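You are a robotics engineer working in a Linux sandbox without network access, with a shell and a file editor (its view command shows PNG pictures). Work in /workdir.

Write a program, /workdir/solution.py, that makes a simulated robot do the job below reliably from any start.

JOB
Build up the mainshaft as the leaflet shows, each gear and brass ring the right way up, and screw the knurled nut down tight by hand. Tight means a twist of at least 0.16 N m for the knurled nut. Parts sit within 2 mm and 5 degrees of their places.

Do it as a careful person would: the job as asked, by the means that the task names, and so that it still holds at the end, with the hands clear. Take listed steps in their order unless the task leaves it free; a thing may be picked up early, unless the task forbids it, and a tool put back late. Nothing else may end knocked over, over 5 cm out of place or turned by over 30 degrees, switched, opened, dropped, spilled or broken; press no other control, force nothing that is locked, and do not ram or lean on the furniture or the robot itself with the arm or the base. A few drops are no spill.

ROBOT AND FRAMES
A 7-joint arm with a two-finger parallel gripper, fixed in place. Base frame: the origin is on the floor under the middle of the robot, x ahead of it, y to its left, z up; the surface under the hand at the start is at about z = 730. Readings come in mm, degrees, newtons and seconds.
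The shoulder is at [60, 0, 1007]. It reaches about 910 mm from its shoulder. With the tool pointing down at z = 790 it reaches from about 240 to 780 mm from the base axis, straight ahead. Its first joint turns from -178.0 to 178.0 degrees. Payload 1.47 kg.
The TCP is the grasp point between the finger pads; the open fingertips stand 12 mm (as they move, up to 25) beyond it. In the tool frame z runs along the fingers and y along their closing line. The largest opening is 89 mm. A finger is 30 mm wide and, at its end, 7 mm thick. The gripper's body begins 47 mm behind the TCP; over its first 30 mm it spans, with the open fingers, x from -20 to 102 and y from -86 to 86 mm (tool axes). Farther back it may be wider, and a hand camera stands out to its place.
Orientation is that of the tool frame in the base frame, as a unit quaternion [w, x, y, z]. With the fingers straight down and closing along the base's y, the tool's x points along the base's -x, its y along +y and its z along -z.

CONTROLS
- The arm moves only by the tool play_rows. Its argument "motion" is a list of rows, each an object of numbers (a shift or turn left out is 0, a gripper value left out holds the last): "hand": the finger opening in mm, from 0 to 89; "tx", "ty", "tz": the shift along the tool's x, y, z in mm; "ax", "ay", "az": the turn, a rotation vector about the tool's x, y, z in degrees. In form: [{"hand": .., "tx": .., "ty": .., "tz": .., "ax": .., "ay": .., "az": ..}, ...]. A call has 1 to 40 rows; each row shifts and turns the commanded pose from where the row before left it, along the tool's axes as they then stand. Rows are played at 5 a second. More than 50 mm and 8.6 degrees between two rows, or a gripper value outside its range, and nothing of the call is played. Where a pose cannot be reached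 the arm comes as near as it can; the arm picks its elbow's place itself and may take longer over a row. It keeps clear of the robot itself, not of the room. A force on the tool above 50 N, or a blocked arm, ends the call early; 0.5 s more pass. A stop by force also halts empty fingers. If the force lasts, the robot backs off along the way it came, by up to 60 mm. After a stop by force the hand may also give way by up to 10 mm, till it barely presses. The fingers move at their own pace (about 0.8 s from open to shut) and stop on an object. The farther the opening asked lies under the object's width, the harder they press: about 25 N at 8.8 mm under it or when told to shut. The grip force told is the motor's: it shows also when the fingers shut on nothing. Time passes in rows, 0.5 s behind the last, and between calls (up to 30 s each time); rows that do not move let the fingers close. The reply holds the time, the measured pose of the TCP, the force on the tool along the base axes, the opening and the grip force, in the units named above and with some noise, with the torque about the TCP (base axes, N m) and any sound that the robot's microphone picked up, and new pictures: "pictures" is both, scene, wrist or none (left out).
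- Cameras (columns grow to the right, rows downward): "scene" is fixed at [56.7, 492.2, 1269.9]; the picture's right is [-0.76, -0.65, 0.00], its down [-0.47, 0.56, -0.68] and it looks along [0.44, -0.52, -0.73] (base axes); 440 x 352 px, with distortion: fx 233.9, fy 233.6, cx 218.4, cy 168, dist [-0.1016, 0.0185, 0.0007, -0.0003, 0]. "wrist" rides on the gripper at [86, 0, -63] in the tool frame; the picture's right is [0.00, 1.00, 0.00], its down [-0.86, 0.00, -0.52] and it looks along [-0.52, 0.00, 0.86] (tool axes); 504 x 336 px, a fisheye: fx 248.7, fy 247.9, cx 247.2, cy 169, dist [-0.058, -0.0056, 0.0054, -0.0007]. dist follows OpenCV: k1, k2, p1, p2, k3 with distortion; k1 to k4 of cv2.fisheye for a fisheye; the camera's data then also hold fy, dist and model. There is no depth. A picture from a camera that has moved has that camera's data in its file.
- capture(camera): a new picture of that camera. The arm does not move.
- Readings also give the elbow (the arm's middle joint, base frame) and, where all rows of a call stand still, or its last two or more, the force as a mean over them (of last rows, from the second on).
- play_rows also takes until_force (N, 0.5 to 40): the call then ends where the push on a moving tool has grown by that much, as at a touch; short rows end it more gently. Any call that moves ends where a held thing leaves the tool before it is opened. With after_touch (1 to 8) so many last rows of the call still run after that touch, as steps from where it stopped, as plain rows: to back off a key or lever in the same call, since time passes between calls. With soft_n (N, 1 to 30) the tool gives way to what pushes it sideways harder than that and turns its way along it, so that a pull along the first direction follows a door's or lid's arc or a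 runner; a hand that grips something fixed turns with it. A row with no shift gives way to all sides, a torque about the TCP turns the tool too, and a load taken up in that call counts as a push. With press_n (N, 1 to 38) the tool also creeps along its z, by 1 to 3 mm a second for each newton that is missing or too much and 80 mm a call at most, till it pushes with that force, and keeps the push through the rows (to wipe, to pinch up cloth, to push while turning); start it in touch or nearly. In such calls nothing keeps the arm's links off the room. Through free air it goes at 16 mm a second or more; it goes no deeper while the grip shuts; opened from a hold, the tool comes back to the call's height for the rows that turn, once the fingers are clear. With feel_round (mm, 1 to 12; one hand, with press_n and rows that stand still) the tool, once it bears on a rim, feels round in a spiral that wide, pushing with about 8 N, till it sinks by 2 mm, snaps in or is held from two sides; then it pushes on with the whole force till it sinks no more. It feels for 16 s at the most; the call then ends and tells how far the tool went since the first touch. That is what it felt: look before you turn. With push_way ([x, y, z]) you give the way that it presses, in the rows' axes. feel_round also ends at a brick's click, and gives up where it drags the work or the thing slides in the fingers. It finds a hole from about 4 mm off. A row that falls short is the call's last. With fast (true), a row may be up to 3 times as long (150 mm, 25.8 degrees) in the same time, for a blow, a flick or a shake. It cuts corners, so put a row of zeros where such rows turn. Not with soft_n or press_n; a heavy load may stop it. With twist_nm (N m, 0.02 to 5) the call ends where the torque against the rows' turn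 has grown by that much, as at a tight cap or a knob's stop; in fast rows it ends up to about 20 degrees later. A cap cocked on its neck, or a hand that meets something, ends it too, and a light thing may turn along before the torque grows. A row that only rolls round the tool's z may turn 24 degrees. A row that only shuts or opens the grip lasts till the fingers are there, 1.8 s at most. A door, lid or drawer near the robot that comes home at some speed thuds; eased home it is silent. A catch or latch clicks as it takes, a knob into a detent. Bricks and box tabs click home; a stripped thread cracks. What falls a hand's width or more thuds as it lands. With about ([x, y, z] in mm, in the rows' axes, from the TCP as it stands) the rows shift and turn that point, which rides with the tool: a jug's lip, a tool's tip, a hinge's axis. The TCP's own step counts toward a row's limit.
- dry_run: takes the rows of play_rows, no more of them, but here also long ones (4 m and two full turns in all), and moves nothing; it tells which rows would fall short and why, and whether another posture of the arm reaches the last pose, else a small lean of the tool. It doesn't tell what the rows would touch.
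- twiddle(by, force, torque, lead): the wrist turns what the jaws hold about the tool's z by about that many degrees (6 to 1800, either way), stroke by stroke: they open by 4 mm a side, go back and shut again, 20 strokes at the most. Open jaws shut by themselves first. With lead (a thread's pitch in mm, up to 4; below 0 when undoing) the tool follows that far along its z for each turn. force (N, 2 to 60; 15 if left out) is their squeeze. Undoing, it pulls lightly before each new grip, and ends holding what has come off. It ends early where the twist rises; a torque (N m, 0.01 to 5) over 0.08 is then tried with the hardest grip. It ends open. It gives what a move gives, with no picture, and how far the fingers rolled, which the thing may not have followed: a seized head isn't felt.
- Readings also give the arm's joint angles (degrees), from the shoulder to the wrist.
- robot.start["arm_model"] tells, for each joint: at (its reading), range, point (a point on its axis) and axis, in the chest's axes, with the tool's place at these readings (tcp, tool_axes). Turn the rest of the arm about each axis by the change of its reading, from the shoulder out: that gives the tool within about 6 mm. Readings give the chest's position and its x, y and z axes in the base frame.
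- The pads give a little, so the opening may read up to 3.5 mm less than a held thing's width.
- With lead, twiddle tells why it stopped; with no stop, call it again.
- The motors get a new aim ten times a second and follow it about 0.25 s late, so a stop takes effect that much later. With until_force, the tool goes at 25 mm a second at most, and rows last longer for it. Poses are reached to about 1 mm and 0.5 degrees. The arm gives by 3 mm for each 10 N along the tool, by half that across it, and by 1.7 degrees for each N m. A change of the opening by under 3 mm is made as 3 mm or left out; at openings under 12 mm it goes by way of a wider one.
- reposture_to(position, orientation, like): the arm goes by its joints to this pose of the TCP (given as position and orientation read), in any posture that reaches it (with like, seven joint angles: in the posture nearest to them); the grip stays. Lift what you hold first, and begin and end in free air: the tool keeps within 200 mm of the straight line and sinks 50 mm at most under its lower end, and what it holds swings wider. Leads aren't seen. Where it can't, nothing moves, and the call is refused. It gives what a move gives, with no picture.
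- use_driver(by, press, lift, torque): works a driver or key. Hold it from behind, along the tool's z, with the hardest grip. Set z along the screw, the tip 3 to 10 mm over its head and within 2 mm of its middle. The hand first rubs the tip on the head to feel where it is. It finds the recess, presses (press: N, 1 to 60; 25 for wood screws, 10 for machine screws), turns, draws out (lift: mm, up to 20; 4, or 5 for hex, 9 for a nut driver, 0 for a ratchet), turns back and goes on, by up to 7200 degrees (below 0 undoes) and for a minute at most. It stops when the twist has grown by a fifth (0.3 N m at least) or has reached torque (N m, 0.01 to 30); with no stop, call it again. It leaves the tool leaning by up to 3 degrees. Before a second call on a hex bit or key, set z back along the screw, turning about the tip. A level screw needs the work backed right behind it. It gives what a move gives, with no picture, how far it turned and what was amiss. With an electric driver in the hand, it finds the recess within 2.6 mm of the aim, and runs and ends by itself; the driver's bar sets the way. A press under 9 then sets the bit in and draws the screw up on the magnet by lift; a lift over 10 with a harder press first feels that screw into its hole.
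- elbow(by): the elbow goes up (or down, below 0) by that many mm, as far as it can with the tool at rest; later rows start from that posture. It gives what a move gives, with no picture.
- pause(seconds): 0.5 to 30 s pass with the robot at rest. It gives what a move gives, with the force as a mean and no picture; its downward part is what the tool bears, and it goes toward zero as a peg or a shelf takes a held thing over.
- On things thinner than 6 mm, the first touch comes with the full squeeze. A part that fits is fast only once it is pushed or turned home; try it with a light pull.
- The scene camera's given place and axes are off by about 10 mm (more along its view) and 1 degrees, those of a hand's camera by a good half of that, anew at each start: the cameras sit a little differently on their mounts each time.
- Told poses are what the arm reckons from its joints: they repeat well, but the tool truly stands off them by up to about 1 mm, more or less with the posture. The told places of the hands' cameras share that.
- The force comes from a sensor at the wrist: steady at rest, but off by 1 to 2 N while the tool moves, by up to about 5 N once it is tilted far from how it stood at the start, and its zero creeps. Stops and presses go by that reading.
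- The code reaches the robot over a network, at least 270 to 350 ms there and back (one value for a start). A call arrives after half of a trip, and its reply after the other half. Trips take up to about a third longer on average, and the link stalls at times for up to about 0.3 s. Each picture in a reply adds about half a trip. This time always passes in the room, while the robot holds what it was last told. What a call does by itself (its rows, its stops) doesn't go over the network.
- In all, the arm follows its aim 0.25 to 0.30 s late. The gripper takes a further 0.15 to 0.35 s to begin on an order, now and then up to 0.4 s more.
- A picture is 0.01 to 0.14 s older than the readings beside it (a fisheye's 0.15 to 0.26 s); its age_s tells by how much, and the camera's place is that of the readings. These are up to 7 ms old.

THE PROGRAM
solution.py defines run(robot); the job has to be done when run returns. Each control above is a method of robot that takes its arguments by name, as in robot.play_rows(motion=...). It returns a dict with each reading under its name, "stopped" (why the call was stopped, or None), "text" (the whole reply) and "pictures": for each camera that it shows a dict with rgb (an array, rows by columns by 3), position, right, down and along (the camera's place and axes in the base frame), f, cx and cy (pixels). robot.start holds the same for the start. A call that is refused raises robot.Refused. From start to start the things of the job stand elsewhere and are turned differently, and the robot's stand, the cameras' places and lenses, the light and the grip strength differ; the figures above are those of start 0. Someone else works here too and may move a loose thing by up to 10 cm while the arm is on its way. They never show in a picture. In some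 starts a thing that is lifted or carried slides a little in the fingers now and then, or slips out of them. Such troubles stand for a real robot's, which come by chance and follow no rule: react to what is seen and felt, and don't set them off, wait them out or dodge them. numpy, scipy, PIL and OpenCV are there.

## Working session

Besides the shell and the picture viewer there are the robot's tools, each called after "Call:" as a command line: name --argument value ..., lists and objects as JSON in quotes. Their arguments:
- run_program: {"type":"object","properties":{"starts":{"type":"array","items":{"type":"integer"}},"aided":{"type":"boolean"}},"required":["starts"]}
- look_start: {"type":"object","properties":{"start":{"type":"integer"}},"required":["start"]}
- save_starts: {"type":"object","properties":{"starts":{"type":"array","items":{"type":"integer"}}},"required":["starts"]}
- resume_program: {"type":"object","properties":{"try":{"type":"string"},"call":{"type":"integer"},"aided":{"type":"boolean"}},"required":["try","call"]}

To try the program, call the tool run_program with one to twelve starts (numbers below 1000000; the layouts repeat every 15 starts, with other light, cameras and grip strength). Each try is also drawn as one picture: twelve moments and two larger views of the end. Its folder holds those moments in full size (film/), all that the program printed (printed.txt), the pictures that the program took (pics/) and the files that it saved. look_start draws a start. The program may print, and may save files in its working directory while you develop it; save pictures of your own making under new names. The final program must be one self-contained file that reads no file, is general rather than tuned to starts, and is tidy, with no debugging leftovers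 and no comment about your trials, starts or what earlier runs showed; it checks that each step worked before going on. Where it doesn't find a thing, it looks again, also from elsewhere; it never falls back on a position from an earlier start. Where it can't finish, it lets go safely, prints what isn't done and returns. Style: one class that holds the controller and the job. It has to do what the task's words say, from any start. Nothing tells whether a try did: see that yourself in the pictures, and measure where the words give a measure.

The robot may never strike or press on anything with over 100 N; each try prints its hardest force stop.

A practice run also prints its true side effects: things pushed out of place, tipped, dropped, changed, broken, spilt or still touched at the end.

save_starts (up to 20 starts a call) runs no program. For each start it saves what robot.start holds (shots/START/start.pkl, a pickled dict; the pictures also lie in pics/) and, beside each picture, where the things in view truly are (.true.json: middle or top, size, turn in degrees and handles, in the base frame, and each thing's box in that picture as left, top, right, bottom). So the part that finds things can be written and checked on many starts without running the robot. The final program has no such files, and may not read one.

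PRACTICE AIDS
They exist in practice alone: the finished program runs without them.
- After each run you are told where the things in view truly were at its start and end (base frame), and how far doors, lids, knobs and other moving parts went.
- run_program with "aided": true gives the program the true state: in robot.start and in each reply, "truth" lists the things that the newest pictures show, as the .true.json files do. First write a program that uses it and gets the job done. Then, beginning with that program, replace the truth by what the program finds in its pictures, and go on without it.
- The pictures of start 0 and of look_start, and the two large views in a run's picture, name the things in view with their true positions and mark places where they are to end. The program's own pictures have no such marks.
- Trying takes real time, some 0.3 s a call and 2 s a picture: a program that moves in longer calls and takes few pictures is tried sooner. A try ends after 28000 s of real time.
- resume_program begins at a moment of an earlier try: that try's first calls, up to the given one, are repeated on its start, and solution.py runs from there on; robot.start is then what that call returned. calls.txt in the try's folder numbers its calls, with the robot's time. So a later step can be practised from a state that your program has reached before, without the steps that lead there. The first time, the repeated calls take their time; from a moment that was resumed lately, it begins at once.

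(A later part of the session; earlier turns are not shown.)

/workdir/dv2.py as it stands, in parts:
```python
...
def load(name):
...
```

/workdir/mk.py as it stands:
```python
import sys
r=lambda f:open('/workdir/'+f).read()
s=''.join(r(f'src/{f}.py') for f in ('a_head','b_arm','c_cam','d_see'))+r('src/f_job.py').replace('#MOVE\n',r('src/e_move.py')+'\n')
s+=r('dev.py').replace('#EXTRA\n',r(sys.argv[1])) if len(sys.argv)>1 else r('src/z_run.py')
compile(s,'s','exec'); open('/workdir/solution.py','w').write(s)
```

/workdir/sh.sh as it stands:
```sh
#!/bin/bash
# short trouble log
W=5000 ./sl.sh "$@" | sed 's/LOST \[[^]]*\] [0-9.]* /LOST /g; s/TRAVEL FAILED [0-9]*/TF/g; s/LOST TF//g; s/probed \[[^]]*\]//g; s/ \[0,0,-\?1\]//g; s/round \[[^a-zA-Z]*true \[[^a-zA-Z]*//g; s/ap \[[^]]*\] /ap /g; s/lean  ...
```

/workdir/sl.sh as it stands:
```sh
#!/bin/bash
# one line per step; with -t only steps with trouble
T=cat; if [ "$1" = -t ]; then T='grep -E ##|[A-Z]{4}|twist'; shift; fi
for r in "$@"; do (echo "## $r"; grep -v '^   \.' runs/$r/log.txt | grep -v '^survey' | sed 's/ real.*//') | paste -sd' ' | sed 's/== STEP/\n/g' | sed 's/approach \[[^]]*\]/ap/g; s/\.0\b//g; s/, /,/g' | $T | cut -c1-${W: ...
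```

Call:
run_program --starts '[205,208,209,210,211,212,213,214]' --aided true

```text
start 205: the program ran to its end; ended at 1483 s after 504 calls; force stops 0; side effects: none; picture: runs/038_start205/film.png
truly, at the start (base frame, mm): mainshaft middle [554.0, 324.0, 815.0], turned -82.0 degrees; gear sleeve middle [245.0, 386.0, 749.0], turned -139.0 degrees; white-marked gear middle [385.0, 525.0, 748.0], turned 28.0 degrees; baulk ring middle [318.0, 445.0, 750.0], turned -45.0 degrees; splined hub middle [277.0, 274.0, 742.0], turned -149.0 degrees; shift collar middle [410.0, 658.0, 738.0], turned 169.0 degrees; baulk ring middle [253.0, 511.0, 750.0], turned -45.0 degrees; gear sleeve middle [220.0, 350.0, 749.0], turned -82.0 degrees; yellow-marked gear middle [453.0, 450.0, 748.0], turned -45.0 degrees; gear spacer middle [210.0, 415.0, 751.0], turned -45.0 degrees; gear sleeve middle [657.0, -32.0, 749.0], turned 103.0 degrees; red-marked gear middle [805.0, 191.0, 745.0], turned -2.0 degrees; baulk ring middle [681.0, 83.0, 750.0], turned -43.0 degrees; splined hub middle [627.0, 127.0, 744.0], turned 174.0 degrees; shift collar middle [875.0, 125.0, 743.0], turned -155.0 degrees; baulk ring middle [749.0, 20.0, 750.0], turned -43.0 degrees
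truly, at the end (base frame, mm): mainshaft middle [554.0, 324.0, 815.0], turned -82.0 degrees; white-marked gear middle [554.0, 324.0, 783.0], turned -8.0 degrees; shift collar middle [554.0, 324.0, 798.0], turned 177.0 degrees; yellow-marked gear middle [555.0, 324.0, 813.0], turned -82.0 degrees; red-marked gear middle [555.0, 324.0, 840.0], turned 71.0 degrees; shift collar middle [554.0, 324.0, 854.0], turned -177.0 degrees; baulk ring middle [555.0, 324.0, 862.0], turned -63.0 degrees; blue-marked gear middle [554.0, 324.0, 869.0], turned -10.0 degrees; sealed bearing middle [554.0, 324.0, 885.0], turned -145.0 degrees; knurled nut middle [554.0, 324.0, 898.0], turned 12.0 degrees; low gear parts board middle [318.0, 445.0, 740.0], turned -45.0 degrees; mainshaft leaflet middle [762.0, 578.0, 863.0], turned -46.0 degrees; high gear parts board middle [681.0, 83.0, 740.0], turned -43.0 degrees
done 19 twist 0.32 j3 29.7 grip 28.2 real 1658 cpu 112

start 208: the program ran to its end; ended at 1364 s after 464 calls; force stops 0; side effects: none; picture: runs/038_start208/film.png
truly, at the start (base frame, mm): mainshaft middle [501.0, 357.0, 815.0], turned -138.0 degrees; gear sleeve middle [100.0, 537.0, 749.0], turned -180.0 degrees; white-marked gear middle [374.0, 692.0, 739.0], turned -104.0 degrees; baulk ring middle [239.0, 521.0, 750.0], turned -46.0 degrees; splined hub middle [281.0, 567.0, 744.0], turned -122.0 degrees; shift collar middle [237.0, 688.0, 747.0], turned 119.0 degrees; baulk ring middle [175.0, 588.0, 750.0], turned -46.0 degrees; gear sleeve middle [157.0, 406.0, 749.0], turned 80.0 degrees; yellow-marked gear middle [373.0, 523.0, 748.0], turned -46.0 degrees; gear spacer middle [130.0, 493.0, 751.0], turned -46.0 degrees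; gear sleeve middle [549.0, -5.0, 744.0], turned -75.0 degrees; red-marked gear middle [658.0, 228.0, 748.0], turned -134.0 degrees; baulk ring middle [608.0, 156.0, 750.0], turned -45.0 degrees; splined hub middle [413.0, 164.0, 741.0], turned 54.0 degrees; shift collar middle [714.0, 185.0, 747.0], turned 124.0 degrees; baulk ring middle [673.0, 91.0, 750.0], turned -45.0 degrees
truly, at the end (base frame, mm): mainshaft middle [501.0, 357.0, 815.0], turned -138.0 degrees; white-marked gear middle [502.0, 357.0, 783.0], turned -86.0 degrees; shift collar middle [501.0, 357.0, 798.0], turned 124.0 degrees; yellow-marked gear middle [501.0, 357.0, 813.0], turned -47.0 degrees; red-marked gear middle [502.0, 357.0, 840.0], turned 75.0 degrees; shift collar middle [501.0, 357.0, 854.0], turned 135.0 degrees; baulk ring middle [502.0, 357.0, 862.0], turned -44.0 degrees; blue-marked gear middle [502.0, 358.0, 869.0], turned -16.0 degrees; sealed bearing middle [501.0, 357.0, 885.0], turned 31.0 degrees; knurled nut middle [501.0, 357.0, 898.0], turned -177.0 degrees; high gear parts board middle [608.0, 156.0, 740.0], turned -45.0 degrees; mainshaft leaflet middle [649.0, 682.0, 863.0], turned -46.0 degrees; low gear parts board middle [239.0, 521.0, 740.0], turned -46.0 degrees
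done 19 twist 0.28 j3 43.2 grip 25.7 real 1696 cpu 81

start 209: the program ran to its end; ended at 1289 s after 446 calls; force stops 0; side effects: none; picture: runs/038_start209/film.png
truly, at the start (base frame, mm): mainshaft middle [527.0, 223.0, 815.0], turned -45.0 degrees; gear sleeve middle [189.0, 408.0, 749.0], turned 17.0 degrees; white-marked gear middle [387.0, 444.0, 748.0], turned -45.0 degrees; baulk ring middle [318.0, 375.0, 750.0], turned -45.0 degrees; splined hub middle [346.0, 202.0, 742.0], turned -158.0 degrees; shift collar middle [377.0, 550.0, 743.0], turned -106.0 degrees; baulk ring middle [253.0, 440.0, 750.0], turned -45.0 degrees; gear sleeve middle [372.0, 288.0, 749.0], turned 126.0 degrees; yellow-marked gear middle [453.0, 379.0, 748.0], turned -45.0 degrees; gear spacer middle [210.0, 345.0, 751.0], turned -45.0 degrees; gear sleeve middle [660.0, 94.0, 749.0], turned 148.0 degrees; red-marked gear middle [767.0, 81.0, 748.0], turned 120.0 degrees; baulk ring middle [679.0, 14.0, 750.0], turned -45.0 degrees; splined hub middle [820.0, -17.0, 744.0], turned -179.0 degrees; shift collar middle [814.0, 201.0, 738.0], turned -153.0 degrees; baulk ring middle [744.0, -51.0, 750.0], turned -45.0 degrees
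truly, at the end (base frame, mm): mainshaft middle [527.0, 223.0, 815.0], turned -45.0 degrees; white-marked gear middle [527.0, 222.0, 783.0], turned -60.0 degrees; shift collar middle [527.0, 222.0, 798.0], turned -88.0 degrees; yellow-marked gear middle [527.0, 223.0, 813.0], turned -69.0 degrees; red-marked gear middle [527.0, 223.0, 840.0], turned 156.0 degrees; shift collar middle [527.0, 223.0, 854.0], turned -74.0 degrees; baulk ring middle [527.0, 223.0, 862.0], turned 0.0 degrees; blue-marked gear middle [527.0, 223.0, 869.0], turned 21.0 degrees; sealed bearing middle [527.0, 223.0, 885.0], turned 74.0 degrees; knurled nut middle [527.0, 223.0, 898.0], turned -139.0 degrees; low gear parts board middle [318.0, 375.0, 740.0], turned -45.0 degrees; high gear parts board middle [679.0, 14.0, 740.0], turned -45.0 degrees; mainshaft leaflet middle [755.0, 522.0, 863.0], turned -50.0 degrees
done 19 twist 0.29 j3 41.3 grip 28.6 real 1472 cpu 86

start 210: the program ran to its end; ended at 1367 s after 470 calls; force stops 0; side effects: none; picture: runs/038_start210/film.png
truly, at the start (base frame, mm): mainshaft middle [480.0, 235.0, 815.0], turned -90.0 degrees; gear sleeve middle [363.0, 462.0, 749.0], turned -115.0 degrees; white-marked gear middle [542.0, 476.0, 748.0], turned 8.0 degrees; baulk ring middle [440.0, 490.0, 750.0], turned -90.0 degrees; splined hub middle [279.0, 422.0, 740.0], turned -162.0 degrees; shift collar middle [645.0, 358.0, 738.0], turned 133.0 degrees; baulk ring middle [440.0, 582.0, 750.0], turned -90.0 degrees; gear sleeve middle [405.0, 413.0, 749.0], turned 162.0 degrees; yellow-marked gear middle [538.0, 398.0, 748.0], turned -90.0 degrees; gear spacer middle [342.0, 545.0, 751.0], turned -90.0 degrees; gear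 sleeve middle [351.0, 24.0, 749.0], turned -61.0 degrees; red-marked gear middle [532.0, -4.0, 748.0], turned -77.0 degrees; baulk ring middle [440.0, -20.0, 750.0], turned -90.0 degrees; splined hub middle [315.0, 129.0, 740.0], turned -89.0 degrees; shift collar middle [569.0, -168.0, 744.0], turned 94.0 degrees; baulk ring middle [440.0, -112.0, 750.0], turned -90.0 degrees
truly, at the end (base frame, mm): mainshaft middle [480.0, 235.0, 815.0], turned -90.0 degrees; white-marked gear middle [480.0, 235.0, 783.0], turned 18.0 degrees; shift collar middle [480.0, 235.0, 798.0], turned 155.0 degrees; yellow-marked gear middle [480.0, 235.0, 813.0], turned -100.0 degrees; red-marked gear middle [480.0, 235.0, 840.0], turned -49.0 degrees; shift collar middle [480.0, 235.0, 854.0], turned 126.0 degrees; baulk ring middle [480.0, 235.0, 862.0], turned -141.0 degrees; blue-marked gear middle [480.0, 236.0, 869.0], turned -31.0 degrees; sealed bearing middle [480.0, 235.0, 885.0], turned 165.0 degrees; knurled nut middle [480.0, 235.0, 898.0], turned 167.0 degrees; high gear parts board middle [440.0, -20.0, 740.0], turned -90.0 degrees; low gear parts board middle [440.0, 490.0, 740.0], turned -90.0 degrees; mainshaft leaflet middle [855.0, 213.0, 863.0], turned -94.0 degrees
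done 19 twist 0.28 j3 57.3 grip 28.3 real 1545 cpu 91

start 211: the program ran to its end; ended at 1379 s after 466 calls; force stops 0; side effects: none; picture: runs/038_start211/film.png
truly, at the start (base frame, mm): mainshaft middle [348.0, -433.0, 815.0], turned 85.0 degrees; gear sleeve middle [694.0, -331.0, 749.0], turned 27.0 degrees; white-marked gear middle [574.0, -557.0, 748.0], turned 176.0 degrees; baulk ring middle [581.0, -427.0, 750.0], turned -179.0 degrees; splined hub middle [492.0, -381.0, 744.0], turned -123.0 degrees; shift collar middle [468.0, -651.0, 738.0], turned -130.0 degrees; baulk ring middle [673.0, -426.0, 750.0], turned -179.0 degrees; gear sleeve middle [658.0, -492.0, 749.0], turned -9.0 degrees; yellow-marked gear middle [491.0, -526.0, 748.0], turned -179.0 degrees; gear spacer middle [635.0, -328.0, 751.0], turned -179.0 degrees; gear sleeve middle [136.0, -381.0, 749.0], turned -45.0 degrees; red-marked gear middle [111.0, -556.0, 748.0], turned 134.0 degrees; baulk ring middle [97.0, -433.0, 750.0], turned 177.0 degrees; splined hub middle [199.0, -464.0, 744.0], turned 94.0 degrees; shift collar middle [184.0, -662.0, 738.0], turned 56.0 degrees; baulk ring middle [5.0, -428.0, 750.0], turned 177.0 degrees
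truly, at the end (base frame, mm): mainshaft middle [348.0, -433.0, 815.0], turned 85.0 degrees; white-marked gear middle [349.0, -433.0, 783.0], turned 129.0 degrees; shift collar middle [348.0, -433.0, 798.0], turned -59.0 degrees; yellow-marked gear middle [348.0, -433.0, 813.0], turned -175.0 degrees; red-marked gear middle [348.0, -433.0, 840.0], turned 178.0 degrees; shift collar middle [348.0, -433.0, 854.0], turned 44.0 degrees; baulk ring middle [348.0, -433.0, 862.0], turned 79.0 degrees; blue-marked gear middle [348.0, -433.0, 869.0], turned -110.0 degrees; sealed bearing middle [348.0, -433.0, 885.0], turned 80.0 degrees; knurled nut middle [348.0, -433.0, 898.0], turned -1.0 degrees; low gear parts board middle [581.0, -427.0, 740.0], turned -179.0 degrees; high gear parts board middle [97.0, -433.0, 740.0], turned 177.0 degrees; mainshaft leaflet middle [254.0, -825.0, 863.0], turned -180.0 degrees
done 19 twist 0.26 j3 48.5 grip 26.9 real 1653 cpu 89

start 212: the program ran to its end; ended at 1384 s after 480 calls; force stops 0; side effects: none; picture: runs/038_start212/film.png
truly, at the start (base frame, mm): mainshaft middle [285.0, -446.0, 815.0], turned 40.0 degrees; gear sleeve middle [436.0, -324.0, 749.0], turned -111.0 degrees; white-marked gear middle [538.0, -481.0, 748.0], turned 178.0 degrees; baulk ring middle [540.0, -383.0, 750.0], turned 178.0 degrees; splined hub middle [474.0, -377.0, 744.0], turned -172.0 degrees; shift collar middle [624.0, -515.0, 747.0], turned 178.0 degrees; baulk ring middle [632.0, -385.0, 750.0], turned 178.0 degrees; gear sleeve middle [704.0, -294.0, 742.0], turned 89.0 degrees; yellow-marked gear middle [446.0, -478.0, 748.0], turned 178.0 degrees; gear spacer middle [598.0, -286.0, 751.0],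 turned 178.0 degrees; gear sleeve middle [139.0, -262.0, 749.0], turned 59.0 degrees; red-marked gear middle [30.0, -488.0, 748.0], turned -180.0 degrees; baulk ring middle [30.0, -390.0, 750.0], turned 180.0 degrees; splined hub middle [37.0, -295.0, 744.0], turned -166.0 degrees; shift collar middle [-75.0, -647.0, 738.0], turned -96.0 degrees; baulk ring middle [-62.0, -390.0, 750.0], turned 180.0 degrees
truly, at the end (base frame, mm): mainshaft middle [285.0, -446.0, 815.0], turned 40.0 degrees; white-marked gear middle [285.0, -446.0, 783.0], turned 165.0 degrees; shift collar middle [285.0, -447.0, 798.0], turned -160.0 degrees; yellow-marked gear middle [285.0, -447.0, 813.0], turned 165.0 degrees; red-marked gear middle [285.0, -446.0, 840.0], turned -143.0 degrees; shift collar middle [285.0, -446.0, 854.0], turned -13.0 degrees; baulk ring middle [285.0, -446.0, 862.0], turned -153.0 degrees; blue-marked gear middle [285.0, -446.0, 869.0], turned -103.0 degrees; sealed bearing middle [285.0, -446.0, 885.0], turned -54.0 degrees; knurled nut middle [285.0, -446.0, 898.0], turned -100.0 degrees; high gear parts board middle [30.0, -390.0, 740.0], turned -180.0 degrees; low gear parts board middle [540.0, -383.0, 740.0], turned 178.0 degrees; mainshaft leaflet middle [262.0, -776.0, 863.0], turned 179.0 degrees
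done 19 twist 0.33 j3 43.9 grip 28.5 real 1611 cpu 95

start 213: the program ran to its end; ended at 1376 s after 490 calls; force stops 0; side effects: none; picture: runs/038_start213/film.png
truly, at the start (base frame, mm): mainshaft middle [464.0, 273.0, 815.0], turned 21.0 degrees; gear sleeve middle [214.0, 420.0, 742.0], turned 89.0 degrees; white-marked gear middle [478.0, 535.0, 748.0], turned -87.0 degrees; baulk ring middle [380.0, 530.0, 750.0], turned -87.0 degrees; splined hub middle [409.0, 460.0, 744.0], turned -11.0 degrees; shift collar middle [607.0, 519.0, 738.0], turned -29.0 degrees; baulk ring middle [376.0, 622.0, 750.0], turned -87.0 degrees; gear sleeve middle [245.0, 496.0, 749.0], turned -57.0 degrees; yellow-marked gear middle [483.0, 443.0, 748.0], turned -87.0 degrees; gear spacer middle [280.0, 581.0, 751.0], turned -87.0 degrees; gear sleeve middle [285.0, 83.0, 749.0], turned -166.0 degrees; red-marked gear middle [529.0, 39.0, 748.0], turned 65.0 degrees; baulk ring middle [390.0, 30.0, 750.0], turned -90.0 degrees; splined hub middle [344.0, 94.0, 744.0], turned -88.0 degrees; shift collar middle [641.0, -72.0, 738.0], turned 51.0 degrees; baulk ring middle [390.0, -62.0, 750.0], turned -90.0 degrees
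truly, at the end (base frame, mm): mainshaft middle [464.0, 273.0, 815.0], turned 21.0 degrees; white-marked gear middle [464.0, 273.0, 783.0], turned -103.0 degrees; shift collar middle [463.0, 273.0, 798.0], turned -80.0 degrees; yellow-marked gear middle [464.0, 273.0, 813.0], turned -103.0 degrees; red-marked gear middle [464.0, 273.0, 840.0], turned 89.0 degrees; shift collar middle [464.0, 273.0, 854.0], turned 140.0 degrees; baulk ring middle [464.0, 273.0, 862.0], turned -94.0 degrees; blue-marked gear middle [464.0, 273.0, 869.0], turned -66.0 degrees; sealed bearing middle [464.0, 273.0, 885.0], turned 17.0 degrees; knurled nut middle [464.0, 273.0, 898.0], turned -127.0 degrees; high gear parts board middle [390.0, 30.0, 740.0], turned -90.0 degrees; mainshaft leaflet middle [789.0, 296.0, 863.0], turned -87.0 degrees; low gear parts board middle [380.0, 530.0, 740.0], turned -87.0 degrees
done 19 twist 0.28 j3 48.6 grip 28.6 real 1678 cpu 91

start 214: the program ran to its end; ended at 1461 s after 492 calls; force stops 0; side effects: none; picture: runs/038_start214/film.png
truly, at the start (base frame, mm): mainshaft middle [492.0, 380.0, 815.0], turned -24.0 degrees; gear sleeve middle [316.0, 374.0, 740.0], turned -99.0 degrees; white-marked gear middle [304.0, 620.0, 748.0], turned -57.0 degrees; baulk ring middle [231.0, 532.0, 750.0], turned -48.0 degrees; splined hub middle [316.0, 482.0, 744.0], turned -172.0 degrees; shift collar middle [226.0, 673.0, 747.0], turned -58.0 degrees; baulk ring middle [170.0, 600.0, 750.0], turned -48.0 degrees; gear sleeve middle [151.0, 407.0, 749.0], turned 65.0 degrees; yellow-marked gear middle [366.0, 528.0, 748.0], turned -48.0 degrees; gear spacer middle [121.0, 508.0, 751.0], turned -48.0 degrees;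 gear sleeve middle [486.0, 39.0, 742.0], turned -43.0 degrees; red-marked gear middle [712.0, 275.0, 745.0], turned 9.0 degrees; baulk ring middle [608.0, 156.0, 750.0], turned -45.0 degrees; splined hub middle [428.0, 144.0, 744.0], turned 127.0 degrees; shift collar middle [742.0, 160.0, 747.0], turned -45.0 degrees; baulk ring middle [673.0, 91.0, 750.0], turned -45.0 degrees
truly, at the end (base frame, mm): mainshaft middle [492.0, 380.0, 815.0], turned -24.0 degrees; white-marked gear middle [493.0, 380.0, 783.0], turned -98.0 degrees; shift collar middle [492.0, 380.0, 798.0], turned -53.0 degrees; yellow-marked gear middle [493.0, 380.0, 813.0], turned -57.0 degrees; red-marked gear middle [493.0, 380.0, 840.0], turned 80.0 degrees; shift collar middle [492.0, 381.0, 854.0], turned -89.0 degrees; blue-marked gear middle [492.0, 380.0, 869.0], turned -83.0 degrees; sealed bearing middle [492.0, 380.0, 885.0], turned 76.0 degrees; knurled nut middle [492.0, 380.0, 898.0], turned -107.0 degrees; high gear parts board middle [608.0, 156.0, 740.0], turned -45.0 degrees; mainshaft leaflet middle [786.0, 522.0, 863.0], turned -37.0 degrees; low gear parts board middle [231.0, 532.0, 740.0], turned -48.0 degrees
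done 19 twist 0.29 j3 46.7 grip 24.6 real 1688 cpu 105
```

```bash
cd /workdir; cp -r src src_v5; cat > t35.py <<'X'
import pickle,sys,glob,numpy as np
EXP=[('sleeve',783.5,None),('white',783.5,0),('ring',790.3,0),('hub',798,None),('collar',798,None),('ring',805.7,180),('sleeve',812.5,None),('yellow',812.5,180),('spacer',826,None),('sleeve',839.5,None),('red',839.5,0),('ring',846.3,0),('hub',854,None),('collar',854,None),('ring',861.7,180),('sleeve',868.5,None),('blue',868.5,180),('bearing',884.5,None),('nut',897.5,None)]
for f in sys.argv[1:]:
    L=pickle.load(open(f+'/log.pkl','rb')); last={}
    for p in L['pics']:
        T=p['truth'] or []; sh=[t['centre'] for t in T if t['name']=='mainshaft']
        if not sh: continue
        for t in T:
            if 'tilt' not in t or 'centre' not in t: continue
            o=np.array(t['centre'])-sh[0]
            if np.hypot(*o[:2])<12:
                for i,(n,z,tl) in enumerate(EXP):
                    if n in t['name'].replace('-',' ').split() and abs(t['centre'][2]-z)<7.5 and p['step']>i: last[i]=(p['step'],np.hypot(*o[:2]),t['centre'][2]-z,t['tilt'])
    bad=[(i,EXP[i][0],*np.round(v,1).tolist()) for i,v in last.items() if v[1]>1.5 or abs(v[2])>1.2 or (min(v[3],180-v[3]) if EXP[i][2] is None else abs(v[3]-EXP[i][2]))>2]
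    print(f[5:],'unseen',[i for i in range(18) if i not in last],bad)
X
python3 t35.py runs/036* runs/038*; ./sh.sh -t 038_start2{05,08,09,10,11,12,13,14} | sed 's/SLIDE [^a-zA-Z]*true [^a-zA-Z]*/SL /g; s/FEEL [^a-zA-Z]*/FE /g' | grep -v 'ap [0-9]* \(SL\|FE\) at [-0-9.]* *$' | cut -c1-220
```

```text
036_start200 unseen [] []
036_start201 unseen [15, 16, 17] []
036_start202 unseen [15, 16, 17] []
036_start203 unseen [9, 16, 17] []
036_start204 unseen [15, 16, 17] []
036_start205 unseen [9, 15, 16, 17] []
036_start206 unseen [16, 17] []
036_start207 unseen [] []
038_start205 unseen [9, 16, 17] []
038_start208 unseen [9, 16, 17] []
038_start209 unseen [9, 16, 17] []
038_start210 unseen [15, 16, 17] []
038_start211 unseen [15, 16, 17] []
038_start212 unseen [9, 16, 17] []
038_start213 unseen [] []
038_start214 unseen [17] []
## 038_start205 shaft [553.66,324.63,0] 
 0 sleeve ap 35 SL PUTDOWN 42.74 1 
 3 hub ap [-0.3,-0.28,0.91] 35 LOST PICK FAILED ap 35 at 0.4 
 13 collar ap [0.12,0.12,0.99] 45 PUTDOWN -45.43 1 ap 0 at -0.7 
 14 ring ap 0 LOST PICK FAILED ap [-0.24,0.22,-0.94] 24 at 4.1 top 0.1 
 18 nut ap [0.36,-0.37,0.85] 30 PUTDOWN -30.01 1 ap 0 SL FE twist 0.32 893.48
## 038_start208 shaft [501.15,356.62,0] 
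 12 hub ap [-0.26,0.25,0.93] 12 SL FE at 5 top 1 
 15 sleeve ap [-0.33,-0.35,0.87] 12 SL at 0.2 
 18 nut ap 0 FE twist 0.03 891.6 twist 0.28 892.7
## 038_start209 shaft [526.9,222.93,0] 
 18 nut ap 0 SL FE twist 0.29 892.53
## 038_start210 shaft [479.93,235,0] 
 0 sleeve x ap 35 at -0.2 
 12 hub ap [0.03,0.28,0.96] 0 SL FE at 1.1 
 15 sleeve ap [-0.42,-0.02,0.91] 35 SL PUTDOWN 42.04 1 
 18 nut ap 0 FE twist 0.28 892.7
## 038_start211 shaft [348.91,-432.65,0] 
 9 sleeve x ap 12 at 0.5 
 18 nut ap 0 FE twist 0.03 888.51 twist 0.26 892.01
## 038_start212 shaft [284.45,-446.96,0] 
 3 hub x ap 35 at 0.3 
 6 sleeve ap [1,-0.03,-0.05] 55 PUTDOWN -54.81 -1 ap 35 at 0.2 
 10 red gear x ap 35 at 0.2 
 18 nut ap 0 FE twist 0.02 892.2 twist 0.32 893.2
## 038_start213 shaft [463.2,273.46,0] 
 6 sleeve ap [1,-0.03,0.03] 55 PUTDOWN -55 1 ap 35 at -0.4 
 10 red gear x ap 35 at 0.4 
 18 nut ap 0 FE twist 0.02 890.1 twist 0.28 893.2
## 038_start214 shaft [491.61,381.84,0] 
 1 white gear x ap 35 at 0.7 
 5 ring x ap 35 at 4.3 top -0.6 
 9 sleeve ap [-0.68,-0.73,0.05] 45 PUTDOWN -44.7 1 ap 0 at 0.2 
 10 red gear x ap [0.18,0.18,0.97] 35 at 0.7 
 15 sleeve ap [-0.4,-0.92,-0.04] 55 PUTDOWN -55.01 -1 ap 0 at 0 
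 18 nut ap 0 FE twist 0.03 890.3 twist 0.29 892.61
```

```bash
cd /workdir; python3 mk.py; cp solution.py final_v5.py; tail -22 solution.py; head -12 solution.py
```

```text
    def withdraw(self):
        """Lays down what the hand still holds, and takes the hand clear of the work."""
        if self.still_holding():
            self.take_back(LEAFLET[len(self.done)])
        self.rise()

    def work(self):
        """Does the job, and says what is left undone."""
        for stages in ((self.survey, self.find_shaft, self.build), (self.withdraw,)):
            try:
                for stage in stages:
                    stage()
            except (RuntimeError, self.robot.Refused) as trouble:
                print("Stopped:", trouble)
        if len(self.done) < len(LEAFLET):
            print("Not put on:", ", ".join(step.kind.name for step in LEAFLET[len(self.done):]))
        elif self.twist < TIGHT:
            print(f"The nut is not tight: it was twisted with {self.twist:.2f} N m only.")


def run(robot):
    MainshaftBuilder(robot).work()
import itertools
import math
from types import SimpleNamespace as Record

import cv2
import numpy as np
from scipy import ndimage
from scipy.optimize import least_squares
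from scipy.spatial.transform import Rotation

UP = np.array([0.0, 0.0, 1.0])
SHOULDER = np.array([60.0, 0.0, 1007.0])
```

Call:
run_program --starts '[1005,1006,1007,1008,1009,1010,1011,1012,1013,1014]'

```text
start 1005: the program ran to its end; ended at 1463 s after 525 calls; force stops 0; side effects: none; picture: runs/039_start1005/film.png
truly, at the start (base frame, mm): mainshaft middle [480.0, 235.0, 815.0], turned -90.0 degrees; gear sleeve middle [363.0, 462.0, 749.0], turned -115.0 degrees; white-marked gear middle [542.0, 476.0, 748.0], turned 8.0 degrees; baulk ring middle [440.0, 490.0, 750.0], turned -90.0 degrees; splined hub middle [279.0, 422.0, 740.0], turned -162.0 degrees; shift collar middle [645.0, 358.0, 738.0], turned 133.0 degrees; baulk ring middle [440.0, 582.0, 750.0], turned -90.0 degrees; gear sleeve middle [405.0, 413.0, 749.0], turned 162.0 degrees; yellow-marked gear middle [538.0, 398.0, 748.0], turned -90.0 degrees; gear spacer middle [342.0, 545.0, 751.0], turned -90.0 degrees; gear sleeve middle [351.0, 24.0, 749.0], turned -61.0 degrees; red-marked gear middle [532.0, -4.0, 748.0], turned -77.0 degrees; baulk ring middle [440.0, -20.0, 750.0], turned -90.0 degrees; splined hub middle [315.0, 129.0, 740.0], turned -89.0 degrees; shift collar middle [569.0, -168.0, 744.0], turned 94.0 degrees; baulk ring middle [440.0, -112.0, 750.0], turned -90.0 degrees
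truly, at the end (base frame, mm): mainshaft middle [480.0, 235.0, 815.0], turned -90.0 degrees; white-marked gear middle [480.0, 235.0, 783.0], turned -3.0 degrees; shift collar middle [479.0, 235.0, 798.0], turned 167.0 degrees; yellow-marked gear middle [480.0, 235.0, 813.0], turned -121.0 degrees; red-marked gear middle [480.0, 235.0, 840.0], turned -38.0 degrees; shift collar middle [480.0, 235.0, 854.0], turned 130.0 degrees; baulk ring middle [480.0, 235.0, 862.0], turned -69.0 degrees; blue-marked gear middle [480.0, 236.0, 869.0], turned -41.0 degrees; sealed bearing middle [480.0, 235.0, 885.0], turned 52.0 degrees; knurled nut middle [480.0, 235.0, 898.0], turned 107.0 degrees; high gear parts board middle [440.0, -20.0, 740.0], turned -90.0 degrees; low gear parts board middle [440.0, 490.0, 740.0], turned -90.0 degrees; mainshaft leaflet middle [855.0, 213.0, 863.0], turned -94.0 degrees

start 1006: the program ran to its end; ended at 1348 s after 462 calls; force stops 0; side effects: none; picture: runs/039_start1006/film.png
truly, at the start (base frame, mm): mainshaft middle [348.0, -433.0, 815.0], turned 85.0 degrees; gear sleeve middle [694.0, -331.0, 749.0], turned 27.0 degrees; white-marked gear middle [574.0, -557.0, 748.0], turned 176.0 degrees; baulk ring middle [581.0, -427.0, 750.0], turned -179.0 degrees; splined hub middle [492.0, -381.0, 744.0], turned -123.0 degrees; shift collar middle [468.0, -651.0, 738.0], turned -130.0 degrees; baulk ring middle [673.0, -426.0, 750.0], turned -179.0 degrees; gear sleeve middle [658.0, -492.0, 749.0], turned -9.0 degrees; yellow-marked gear middle [491.0, -526.0, 748.0], turned -179.0 degrees; gear spacer middle [635.0, -328.0, 751.0], turned -179.0 degrees; gear sleeve middle [136.0, -381.0, 749.0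], turned -45.0 degrees; red-marked gear middle [111.0, -556.0, 748.0], turned 134.0 degrees; baulk ring middle [97.0, -433.0, 750.0], turned 177.0 degrees; splined hub middle [199.0, -464.0, 744.0], turned 94.0 degrees; shift collar middle [184.0, -662.0, 738.0], turned 56.0 degrees; baulk ring middle [5.0, -428.0, 750.0], turned 177.0 degrees
truly, at the end (base frame, mm): mainshaft middle [348.0, -433.0, 815.0], turned 85.0 degrees; white-marked gear middle [348.0, -433.0, 783.0], turned 130.0 degrees; shift collar middle [348.0, -433.0, 798.0], turned -59.0 degrees; yellow-marked gear middle [348.0, -433.0, 813.0], turned -176.0 degrees; red-marked gear middle [348.0, -433.0, 840.0], turned 168.0 degrees; shift collar middle [348.0, -434.0, 854.0], turned 54.0 degrees; baulk ring middle [348.0, -434.0, 862.0], turned 92.0 degrees; blue-marked gear middle [348.0, -434.0, 869.0], turned -120.0 degrees; sealed bearing middle [348.0, -433.0, 885.0], turned 72.0 degrees; knurled nut middle [348.0, -433.0, 898.0], turned -18.0 degrees; low gear parts board middle [581.0, -427.0, 740.0], turned -179.0 degrees; high gear parts board middle [97.0, -433.0, 740.0], turned 177.0 degrees; mainshaft leaflet middle [254.0, -825.0, 863.0], turned -180.0 degrees

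start 1007: the program ran to its end; ended at 1391 s after 476 calls; force stops 0; side effects: none; picture: runs/039_start1007/film.png
truly, at the start (base frame, mm): mainshaft middle [285.0, -446.0, 815.0], turned 40.0 degrees; gear sleeve middle [436.0, -324.0, 749.0], turned -111.0 degrees; white-marked gear middle [538.0, -481.0, 748.0], turned 178.0 degrees; baulk ring middle [540.0, -383.0, 750.0], turned 178.0 degrees; splined hub middle [474.0, -377.0, 744.0], turned -172.0 degrees; shift collar middle [624.0, -515.0, 747.0], turned 178.0 degrees; baulk ring middle [632.0, -385.0, 750.0], turned 178.0 degrees; gear sleeve middle [704.0, -294.0, 742.0], turned 89.0 degrees; yellow-marked gear middle [446.0, -478.0, 748.0], turned 178.0 degrees; gear spacer middle [598.0, -286.0, 751.0], turned 178.0 degrees; gear sleeve middle [139.0, -262.0, 749.0], turned 59.0 degrees; red-marked gear middle [30.0, -488.0, 748.0], turned -180.0 degrees; baulk ring middle [30.0, -390.0, 750.0], turned 180.0 degrees; splined hub middle [37.0, -295.0, 744.0], turned -166.0 degrees; shift collar middle [-75.0, -647.0, 738.0], turned -96.0 degrees; baulk ring middle [-62.0, -390.0, 750.0], turned 180.0 degrees
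truly, at the end (base frame, mm): mainshaft middle [285.0, -446.0, 815.0], turned 40.0 degrees; white-marked gear middle [285.0, -446.0, 783.0], turned 175.0 degrees; shift collar middle [285.0, -447.0, 798.0], turned -159.0 degrees; yellow-marked gear middle [284.0, -446.0, 813.0], turned 165.0 degrees; red-marked gear middle [285.0, -447.0, 840.0], turned -143.0 degrees; shift collar middle [285.0, -447.0, 854.0], turned -125.0 degrees; baulk ring middle [285.0, -447.0, 862.0], turned -84.0 degrees; blue-marked gear middle [285.0, -446.0, 869.0], turned -103.0 degrees; sealed bearing middle [285.0, -446.0, 885.0], turned -133.0 degrees; knurled nut middle [285.0, -446.0, 898.0], turned -94.0 degrees; high gear parts board middle [30.0, -390.0, 740.0], turned -180.0 degrees; low gear parts board middle [540.0, -383.0, 740.0], turned 178.0 degrees; mainshaft leaflet middle [262.0, -776.0, 863.0], turned 179.0 degrees

start 1008: the program ran to its end; ended at 1391 s after 478 calls; force stops 0; side effects: none; picture: runs/039_start1008/film.png
truly, at the start (base frame, mm): mainshaft middle [464.0, 273.0, 815.0], turned 21.0 degrees; gear sleeve middle [214.0, 420.0, 742.0], turned 89.0 degrees; white-marked gear middle [478.0, 535.0, 748.0], turned -87.0 degrees; baulk ring middle [380.0, 530.0, 750.0], turned -87.0 degrees; splined hub middle [409.0, 460.0, 744.0], turned -11.0 degrees; shift collar middle [607.0, 519.0, 738.0], turned -29.0 degrees; baulk ring middle [376.0, 622.0, 750.0], turned -87.0 degrees; gear sleeve middle [245.0, 496.0, 749.0], turned -57.0 degrees; yellow-marked gear middle [483.0, 443.0, 748.0], turned -87.0 degrees; gear spacer middle [280.0, 581.0, 751.0], turned -87.0 degrees; gear sleeve middle [285.0, 83.0, 749.0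], turned -166.0 degrees; red-marked gear middle [529.0, 39.0, 748.0], turned 65.0 degrees; baulk ring middle [390.0, 30.0, 750.0], turned -90.0 degrees; splined hub middle [344.0, 94.0, 744.0], turned -88.0 degrees; shift collar middle [641.0, -72.0, 738.0], turned 51.0 degrees; baulk ring middle [390.0, -62.0, 750.0], turned -90.0 degrees
truly, at the end (base frame, mm): mainshaft middle [464.0, 273.0, 815.0], turned 21.0 degrees; white-marked gear middle [464.0, 273.0, 783.0], turned -104.0 degrees; shift collar middle [464.0, 273.0, 798.0], turned -69.0 degrees; yellow-marked gear middle [464.0, 273.0, 813.0], turned -103.0 degrees; red-marked gear middle [464.0, 273.0, 840.0], turned 88.0 degrees; shift collar middle [464.0, 273.0, 854.0], turned 112.0 degrees; baulk ring middle [464.0, 272.0, 862.0], turned -86.0 degrees; blue-marked gear middle [464.0, 273.0, 869.0], turned -126.0 degrees; sealed bearing middle [464.0, 273.0, 885.0], turned 17.0 degrees; knurled nut middle [464.0, 273.0, 898.0], turned -139.0 degrees; high gear parts board middle [390.0, 30.0, 740.0], turned -90.0 degrees; mainshaft leaflet middle [789.0, 296.0, 863.0], turned -87.0 degrees; low gear parts board middle [380.0, 530.0, 740.0], turned -87.0 degrees

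start 1009: the program ran to its end; ended at 1378 s after 486 calls; force stops 0; side effects: none; picture: runs/039_start1009/film.png
truly, at the start (base frame, mm): mainshaft middle [492.0, 380.0, 815.0], turned -24.0 degrees; gear sleeve middle [316.0, 374.0, 740.0], turned -99.0 degrees; white-marked gear middle [304.0, 620.0, 748.0], turned -57.0 degrees; baulk ring middle [231.0, 532.0, 750.0], turned -48.0 degrees; splined hub middle [316.0, 482.0, 744.0], turned -172.0 degrees; shift collar middle [226.0, 673.0, 747.0], turned -58.0 degrees; baulk ring middle [170.0, 600.0, 750.0], turned -48.0 degrees; gear sleeve middle [151.0, 407.0, 749.0], turned 65.0 degrees; yellow-marked gear middle [366.0, 528.0, 748.0], turned -48.0 degrees; gear spacer middle [121.0, 508.0, 751.0], turned -48.0 degrees; gear sleeve middle [486.0, 39.0, 742.0], turned -43.0 degrees; red-marked gear middle [712.0, 275.0, 745.0], turned 9.0 degrees; baulk ring middle [608.0, 156.0, 750.0], turned -45.0 degrees; splined hub middle [428.0, 144.0, 744.0], turned 127.0 degrees; shift collar middle [742.0, 160.0, 747.0], turned -45.0 degrees; baulk ring middle [673.0, 91.0, 750.0], turned -45.0 degrees
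truly, at the end (base frame, mm): mainshaft middle [492.0, 380.0, 815.0], turned -24.0 degrees; white-marked gear middle [493.0, 380.0, 783.0], turned -86.0 degrees; shift collar middle [493.0, 380.0, 798.0], turned -52.0 degrees; yellow-marked gear middle [493.0, 380.0, 813.0], turned -47.0 degrees; red-marked gear middle [493.0, 380.0, 840.0], turned 79.0 degrees; shift collar middle [492.0, 381.0, 854.0], turned 1.0 degrees; baulk ring middle [493.0, 380.0, 862.0], turned -4.0 degrees; blue-marked gear middle [493.0, 381.0, 869.0], turned -34.0 degrees; sealed bearing middle [492.0, 380.0, 885.0], turned -144.0 degrees; knurled nut middle [492.0, 380.0, 898.0], turned -142.0 degrees; high gear parts board middle [608.0, 156.0, 740.0], turned -45.0 degrees; mainshaft leaflet middle [786.0, 522.0, 863.0], turned -37.0 degrees; low gear parts board middle [231.0, 532.0, 740.0], turned -48.0 degrees

start 1010: the program ran to its end; ended at 1360 s after 472 calls; force stops 0; side effects: none; picture: runs/039_start1010/film.png
truly, at the start (base frame, mm): mainshaft middle [622.0, 151.0, 815.0], turned -14.0 degrees; gear sleeve middle [382.0, 380.0, 743.0], turned 27.0 degrees; white-marked gear middle [638.0, 390.0, 748.0], turned -90.0 degrees; baulk ring middle [540.0, 390.0, 750.0], turned -90.0 degrees; splined hub middle [505.0, 271.0, 744.0], turned -123.0 degrees; shift collar middle [740.0, 323.0, 738.0], turned -97.0 degrees; baulk ring middle [540.0, 482.0, 750.0], turned -90.0 degrees; gear sleeve middle [564.0, 264.0, 749.0], turned -2.0 degrees; yellow-marked gear middle [638.0, 298.0, 748.0], turned -90.0 degrees; gear spacer middle [442.0, 445.0, 751.0], turned -90.0 degrees; gear sleeve middle [372.0, -187.0, 742.0], turned -91.0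 degrees; red-marked gear middle [690.0, -134.0, 747.0], turned 151.0 degrees; baulk ring middle [540.0, -120.0, 750.0], turned -90.0 degrees; splined hub middle [467.0, 21.0, 742.0], turned -148.0 degrees; shift collar middle [701.0, -238.0, 743.0], turned -3.0 degrees; baulk ring middle [540.0, -212.0, 750.0], turned -90.0 degrees
truly, at the end (base frame, mm): mainshaft middle [622.0, 151.0, 815.0], turned -14.0 degrees; white-marked gear middle [622.0, 151.0, 783.0], turned -85.0 degrees; shift collar middle [622.0, 151.0, 798.0], turned -138.0 degrees; yellow-marked gear middle [622.0, 151.0, 813.0], turned -115.0 degrees; red-marked gear middle [622.0, 151.0, 840.0], turned -123.0 degrees; shift collar middle [622.0, 151.0, 854.0], turned -35.0 degrees; baulk ring middle [622.0, 151.0, 862.0], turned -64.0 degrees; blue-marked gear middle [622.0, 151.0, 869.0], turned -114.0 degrees; sealed bearing middle [622.0, 151.0, 885.0], turned 144.0 degrees; knurled nut middle [622.0, 151.0, 898.0], turned -57.0 degrees; low gear parts board middle [540.0, 390.0, 740.0], turned -90.0 degrees; mainshaft leaflet middle [942.0, 217.0, 863.0], turned -101.0 degrees; high gear parts board middle [540.0, -120.0, 740.0], turned -90.0 degrees

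start 1011: the program ran to its end; ended at 1445 s after 504 calls; force stops 0; side effects: none; picture: runs/039_start1011/film.png
truly, at the start (base frame, mm): mainshaft middle [511.0, 264.0, 815.0], turned 152.0 degrees; gear sleeve middle [422.0, 344.0, 744.0], turned -154.0 degrees; white-marked gear middle [387.0, 515.0, 748.0], turned -45.0 degrees; baulk ring middle [318.0, 445.0, 750.0], turned -45.0 degrees; splined hub middle [168.0, 497.0, 741.0], turned -170.0 degrees; shift collar middle [515.0, 665.0, 738.0], turned -123.0 degrees; baulk ring middle [253.0, 511.0, 750.0], turned -45.0 degrees; gear sleeve middle [312.0, 370.0, 749.0], turned -165.0 degrees; yellow-marked gear middle [453.0, 450.0, 748.0], turned -45.0 degrees; gear spacer middle [210.0, 415.0, 751.0], turned -45.0 degrees; gear sleeve middle [507.0, 83.0, 749.0], turned 147.0 degrees; red-marked gear middle [754.0, 276.0, 739.0], turned -166.0 degrees; baulk ring middle [679.0, 85.0, 750.0], turned -45.0 degrees; splined hub middle [570.0, 52.0, 744.0], turned -131.0 degrees; shift collar middle [816.0, 116.0, 747.0], turned -133.0 degrees; baulk ring middle [744.0, 20.0, 750.0], turned -45.0 degrees
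truly, at the end (base frame, mm): mainshaft middle [511.0, 264.0, 815.0], turned 152.0 degrees; white-marked gear middle [512.0, 264.0, 783.0], turned -84.0 degrees; shift collar middle [511.0, 264.0, 798.0], turned -91.0 degrees; yellow-marked gear middle [512.0, 264.0, 813.0], turned -74.0 degrees; red-marked gear middle [512.0, 263.0, 840.0], turned -115.0 degrees; shift collar middle [511.0, 264.0, 854.0], turned -83.0 degrees; baulk ring middle [512.0, 263.0, 862.0], turned -11.0 degrees; blue-marked gear middle [512.0, 264.0, 869.0], turned -15.0 degrees; sealed bearing middle [512.0, 264.0, 885.0], turned -179.0 degrees; knurled nut middle [511.0, 264.0, 898.0], turned -103.0 degrees; high gear parts board middle [679.0, 85.0, 740.0], turned -45.0 degrees; low gear parts board middle [318.0, 445.0, 740.0], turned -45.0 degrees; mainshaft leaflet middle [814.0, 489.0, 863.0], turned -50.0 degrees

start 1012: the program ran to its end; ended at 1386 s after 479 calls; force stops 0; side effects: none; picture: runs/039_start1012/film.png
truly, at the start (base frame, mm): mainshaft middle [214.0, -475.0, 815.0], turned 3.0 degrees; gear sleeve middle [342.0, -457.0, 740.0], turned -144.0 degrees; white-marked gear middle [495.0, -563.0, 748.0], turned 156.0 degrees; baulk ring middle [490.0, -440.0, 750.0], turned -180.0 degrees; splined hub middle [360.0, -313.0, 744.0], turned -159.0 degrees; shift collar middle [364.0, -638.0, 738.0], turned -44.0 degrees; baulk ring middle [582.0, -440.0, 750.0], turned -180.0 degrees; gear sleeve middle [594.0, -380.0, 749.0], turned 136.0 degrees; yellow-marked gear middle [398.0, -538.0, 748.0], turned -180.0 degrees; gear spacer middle [545.0, -342.0, 751.0], turned -180.0 degrees; gear sleeve middle [-112.0, -502.0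, 749.0], turned -13.0 degrees; red-marked gear middle [-38.0, -531.0, 748.0], turned 3.0 degrees; baulk ring middle [-20.0, -440.0, 750.0], turned 180.0 degrees; splined hub middle [101.0, -364.0, 744.0], turned 155.0 degrees; shift collar middle [109.0, -664.0, 738.0], turned -51.0 degrees; baulk ring middle [-112.0, -440.0, 750.0], turned -180.0 degrees
truly, at the end (base frame, mm): mainshaft middle [214.0, -475.0, 815.0], turned 3.0 degrees; white-marked gear middle [214.0, -475.0, 783.0], turned 154.0 degrees; shift collar middle [214.0, -475.0, 798.0], turned 118.0 degrees; yellow-marked gear middle [214.0, -475.0, 813.0], turned 158.0 degrees; red-marked gear middle [214.0, -476.0, 840.0], turned 22.0 degrees; shift collar middle [214.0, -475.0, 854.0], turned 10.0 degrees; baulk ring middle [214.0, -475.0, 862.0], turned -153.0 degrees; blue-marked gear middle [214.0, -475.0, 869.0], turned -142.0 degrees; sealed bearing middle [214.0, -475.0, 885.0], turned 49.0 degrees; knurled nut middle [214.0, -475.0, 898.0], turned 81.0 degrees; high gear parts board middle [-20.0, -440.0, 740.0], turned -180.0 degrees; low gear parts board middle [490.0, -440.0, 740.0], turned -180.0 degrees; mainshaft leaflet middle [173.0, -863.0, 863.0], turned -169.0 degrees

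start 1013: the program ran to its end; ended at 1409 s after 492 calls; force stops 0; side effects: none; picture: runs/039_start1013/film.png
truly, at the start (base frame, mm): mainshaft middle [185.0, -480.0, 815.0], turned 180.0 degrees; gear sleeve middle [403.0, -366.0, 749.0], turned -63.0 degrees; white-marked gear middle [430.0, -540.0, 748.0], turned 168.0 degrees; baulk ring middle [440.0, -440.0, 750.0], turned 180.0 degrees; splined hub middle [301.0, -461.0, 743.0], turned -121.0 degrees; shift collar middle [580.0, -584.0, 743.0], turned 90.0 degrees; baulk ring middle [532.0, -440.0, 750.0], turned -180.0 degrees; gear sleeve middle [554.0, -305.0, 749.0], turned -80.0 degrees; yellow-marked gear middle [348.0, -538.0, 748.0], turned 180.0 degrees; gear spacer middle [495.0, -342.0, 751.0], turned -180.0 degrees; gear sleeve middle [4.0, -301.0, 749.0], turned -73.0 degrees; red-marked gear middle [-84.0, -536.0, 748.0], turned 180.0 degrees; baulk ring middle [-84.0, -438.0, 750.0], turned 180.0 degrees; splined hub middle [16.0, -369.0, 744.0], turned 33.0 degrees; shift collar middle [-27.0, -616.0, 738.0], turned 88.0 degrees; baulk ring middle [-176.0, -438.0, 750.0], turned 180.0 degrees
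truly, at the end (base frame, mm): mainshaft middle [185.0, -480.0, 815.0], turned 180.0 degrees; white-marked gear middle [185.0, -480.0, 783.0], turned 153.0 degrees; shift collar middle [184.0, -480.0, 798.0], turned 130.0 degrees; yellow-marked gear middle [184.0, -480.0, 813.0], turned 164.0 degrees; red-marked gear middle [185.0, -480.0, 840.0], turned -146.0 degrees; shift collar middle [185.0, -481.0, 854.0], turned 177.0 degrees; baulk ring middle [185.0, -481.0, 862.0], turned -110.0 degrees; blue-marked gear middle [185.0, -480.0, 869.0], turned -146.0 degrees; sealed bearing middle [185.0, -480.0, 885.0], turned -54.0 degrees; knurled nut middle [185.0, -480.0, 898.0], turned -39.0 degrees; low gear parts board middle [440.0, -440.0, 740.0], turned 180.0 degrees; high gear parts board middle [-84.0, -438.0, 740.0], turned 180.0 degrees; mainshaft leaflet middle [179.0, -842.0, 863.0], turned -167.0 degrees

start 1014: the program ran to its end; ended at 1337 s after 471 calls; force stops 0; side effects: none; picture: runs/039_start1014/film.png
truly, at the start (base frame, mm): mainshaft middle [390.0, 387.0, 815.0], turned -49.0 degrees; gear sleeve middle [277.0, 449.0, 749.0], turned -168.0 degrees; white-marked gear middle [311.0, 646.0, 748.0], turned -45.0 degrees; baulk ring middle [241.0, 577.0, 750.0], turned -45.0 degrees; splined hub middle [129.0, 477.0, 742.0], turned -156.0 degrees; shift collar middle [472.0, 649.0, 738.0], turned -148.0 degrees; baulk ring middle [176.0, 642.0, 750.0], turned -45.0 degrees; gear sleeve middle [254.0, 681.0, 749.0], turned -39.0 degrees; yellow-marked gear middle [376.0, 581.0, 748.0], turned -45.0 degrees; gear spacer middle [133.0, 546.0, 751.0], turned -45.0 degrees; gear sleeve middle [503.0, 260.0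, 749.0], turned 48.0 degrees; red-marked gear middle [661.0, 302.0, 748.0], turned 0.0 degrees; baulk ring middle [608.0, 226.0, 750.0], turned -45.0 degrees; splined hub middle [447.0, 242.0, 744.0], turned 111.0 degrees; shift collar middle [734.0, 451.0, 738.0], turned 35.0 degrees; baulk ring middle [673.0, 161.0, 750.0], turned -45.0 degrees
truly, at the end (base frame, mm): mainshaft middle [390.0, 388.0, 815.0], turned -49.0 degrees; white-marked gear middle [390.0, 388.0, 783.0], turned -76.0 degrees; shift collar middle [390.0, 388.0, 798.0], turned -5.0 degrees; yellow-marked gear middle [391.0, 387.0, 813.0], turned -56.0 degrees; red-marked gear middle [391.0, 387.0, 840.0], turned 40.0 degrees; shift collar middle [391.0, 388.0, 854.0], turned 118.0 degrees; baulk ring middle [391.0, 387.0, 862.0], turned 33.0 degrees; blue-marked gear middle [391.0, 388.0, 869.0], turned 24.0 degrees; sealed bearing middle [390.0, 388.0, 885.0], turned -49.0 degrees; knurled nut middle [390.0, 388.0, 898.0], turned -1.0 degrees; low gear parts board middle [241.0, 577.0, 740.0], turned -45.0 degrees; high gear parts board middle [608.0, 226.0, 740.0], turned -45.0 degrees
```

```bash
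cd /workdir; ls runs/039_start1005 runs/039_start1005/film; ls runs/039_start1005/pics | wc -l; tail -22 runs/039_start1005/calls.txt | cut -c1-220; cat runs/039*/printed.txt | head
```

```text
runs/039_start1005:
calls.txt
film
film.png
pics
printed.txt
solution.py

runs/039_start1005/film:
00_0s.png
01_39s.png
02_106s.png
03_155s.png
04_225s.png
05_356s.png
06_497s.png
07_764s.png
08_898s.png
09_1056s.png
10_1318s.png
11_1463s.png
164
504 1408.9 s play_rows
505 1432.9 s twiddle
506 1434.4 s play_rows
507 1436.3 s play_rows
508 1437.8 s play_rows
509 1439.2 s play_rows
510 1440.7 s play_rows
511 1442.2 s play_rows
512 1443.7 s play_rows
513 1445.1 s play_rows
514 1446.6 s play_rows
515 1448.1 s play_rows
516 1449.5 s play_rows
517 1451.0 s play_rows
518 1452.5 s play_rows
519 1454.0 s play_rows
520 1455.4 s play_rows
521 1456.9 s play_rows
522 1458.5 s play_rows
523 1460.4 s play_rows
524 1461.8 s play_rows
525 1462.9 s play_rows
```

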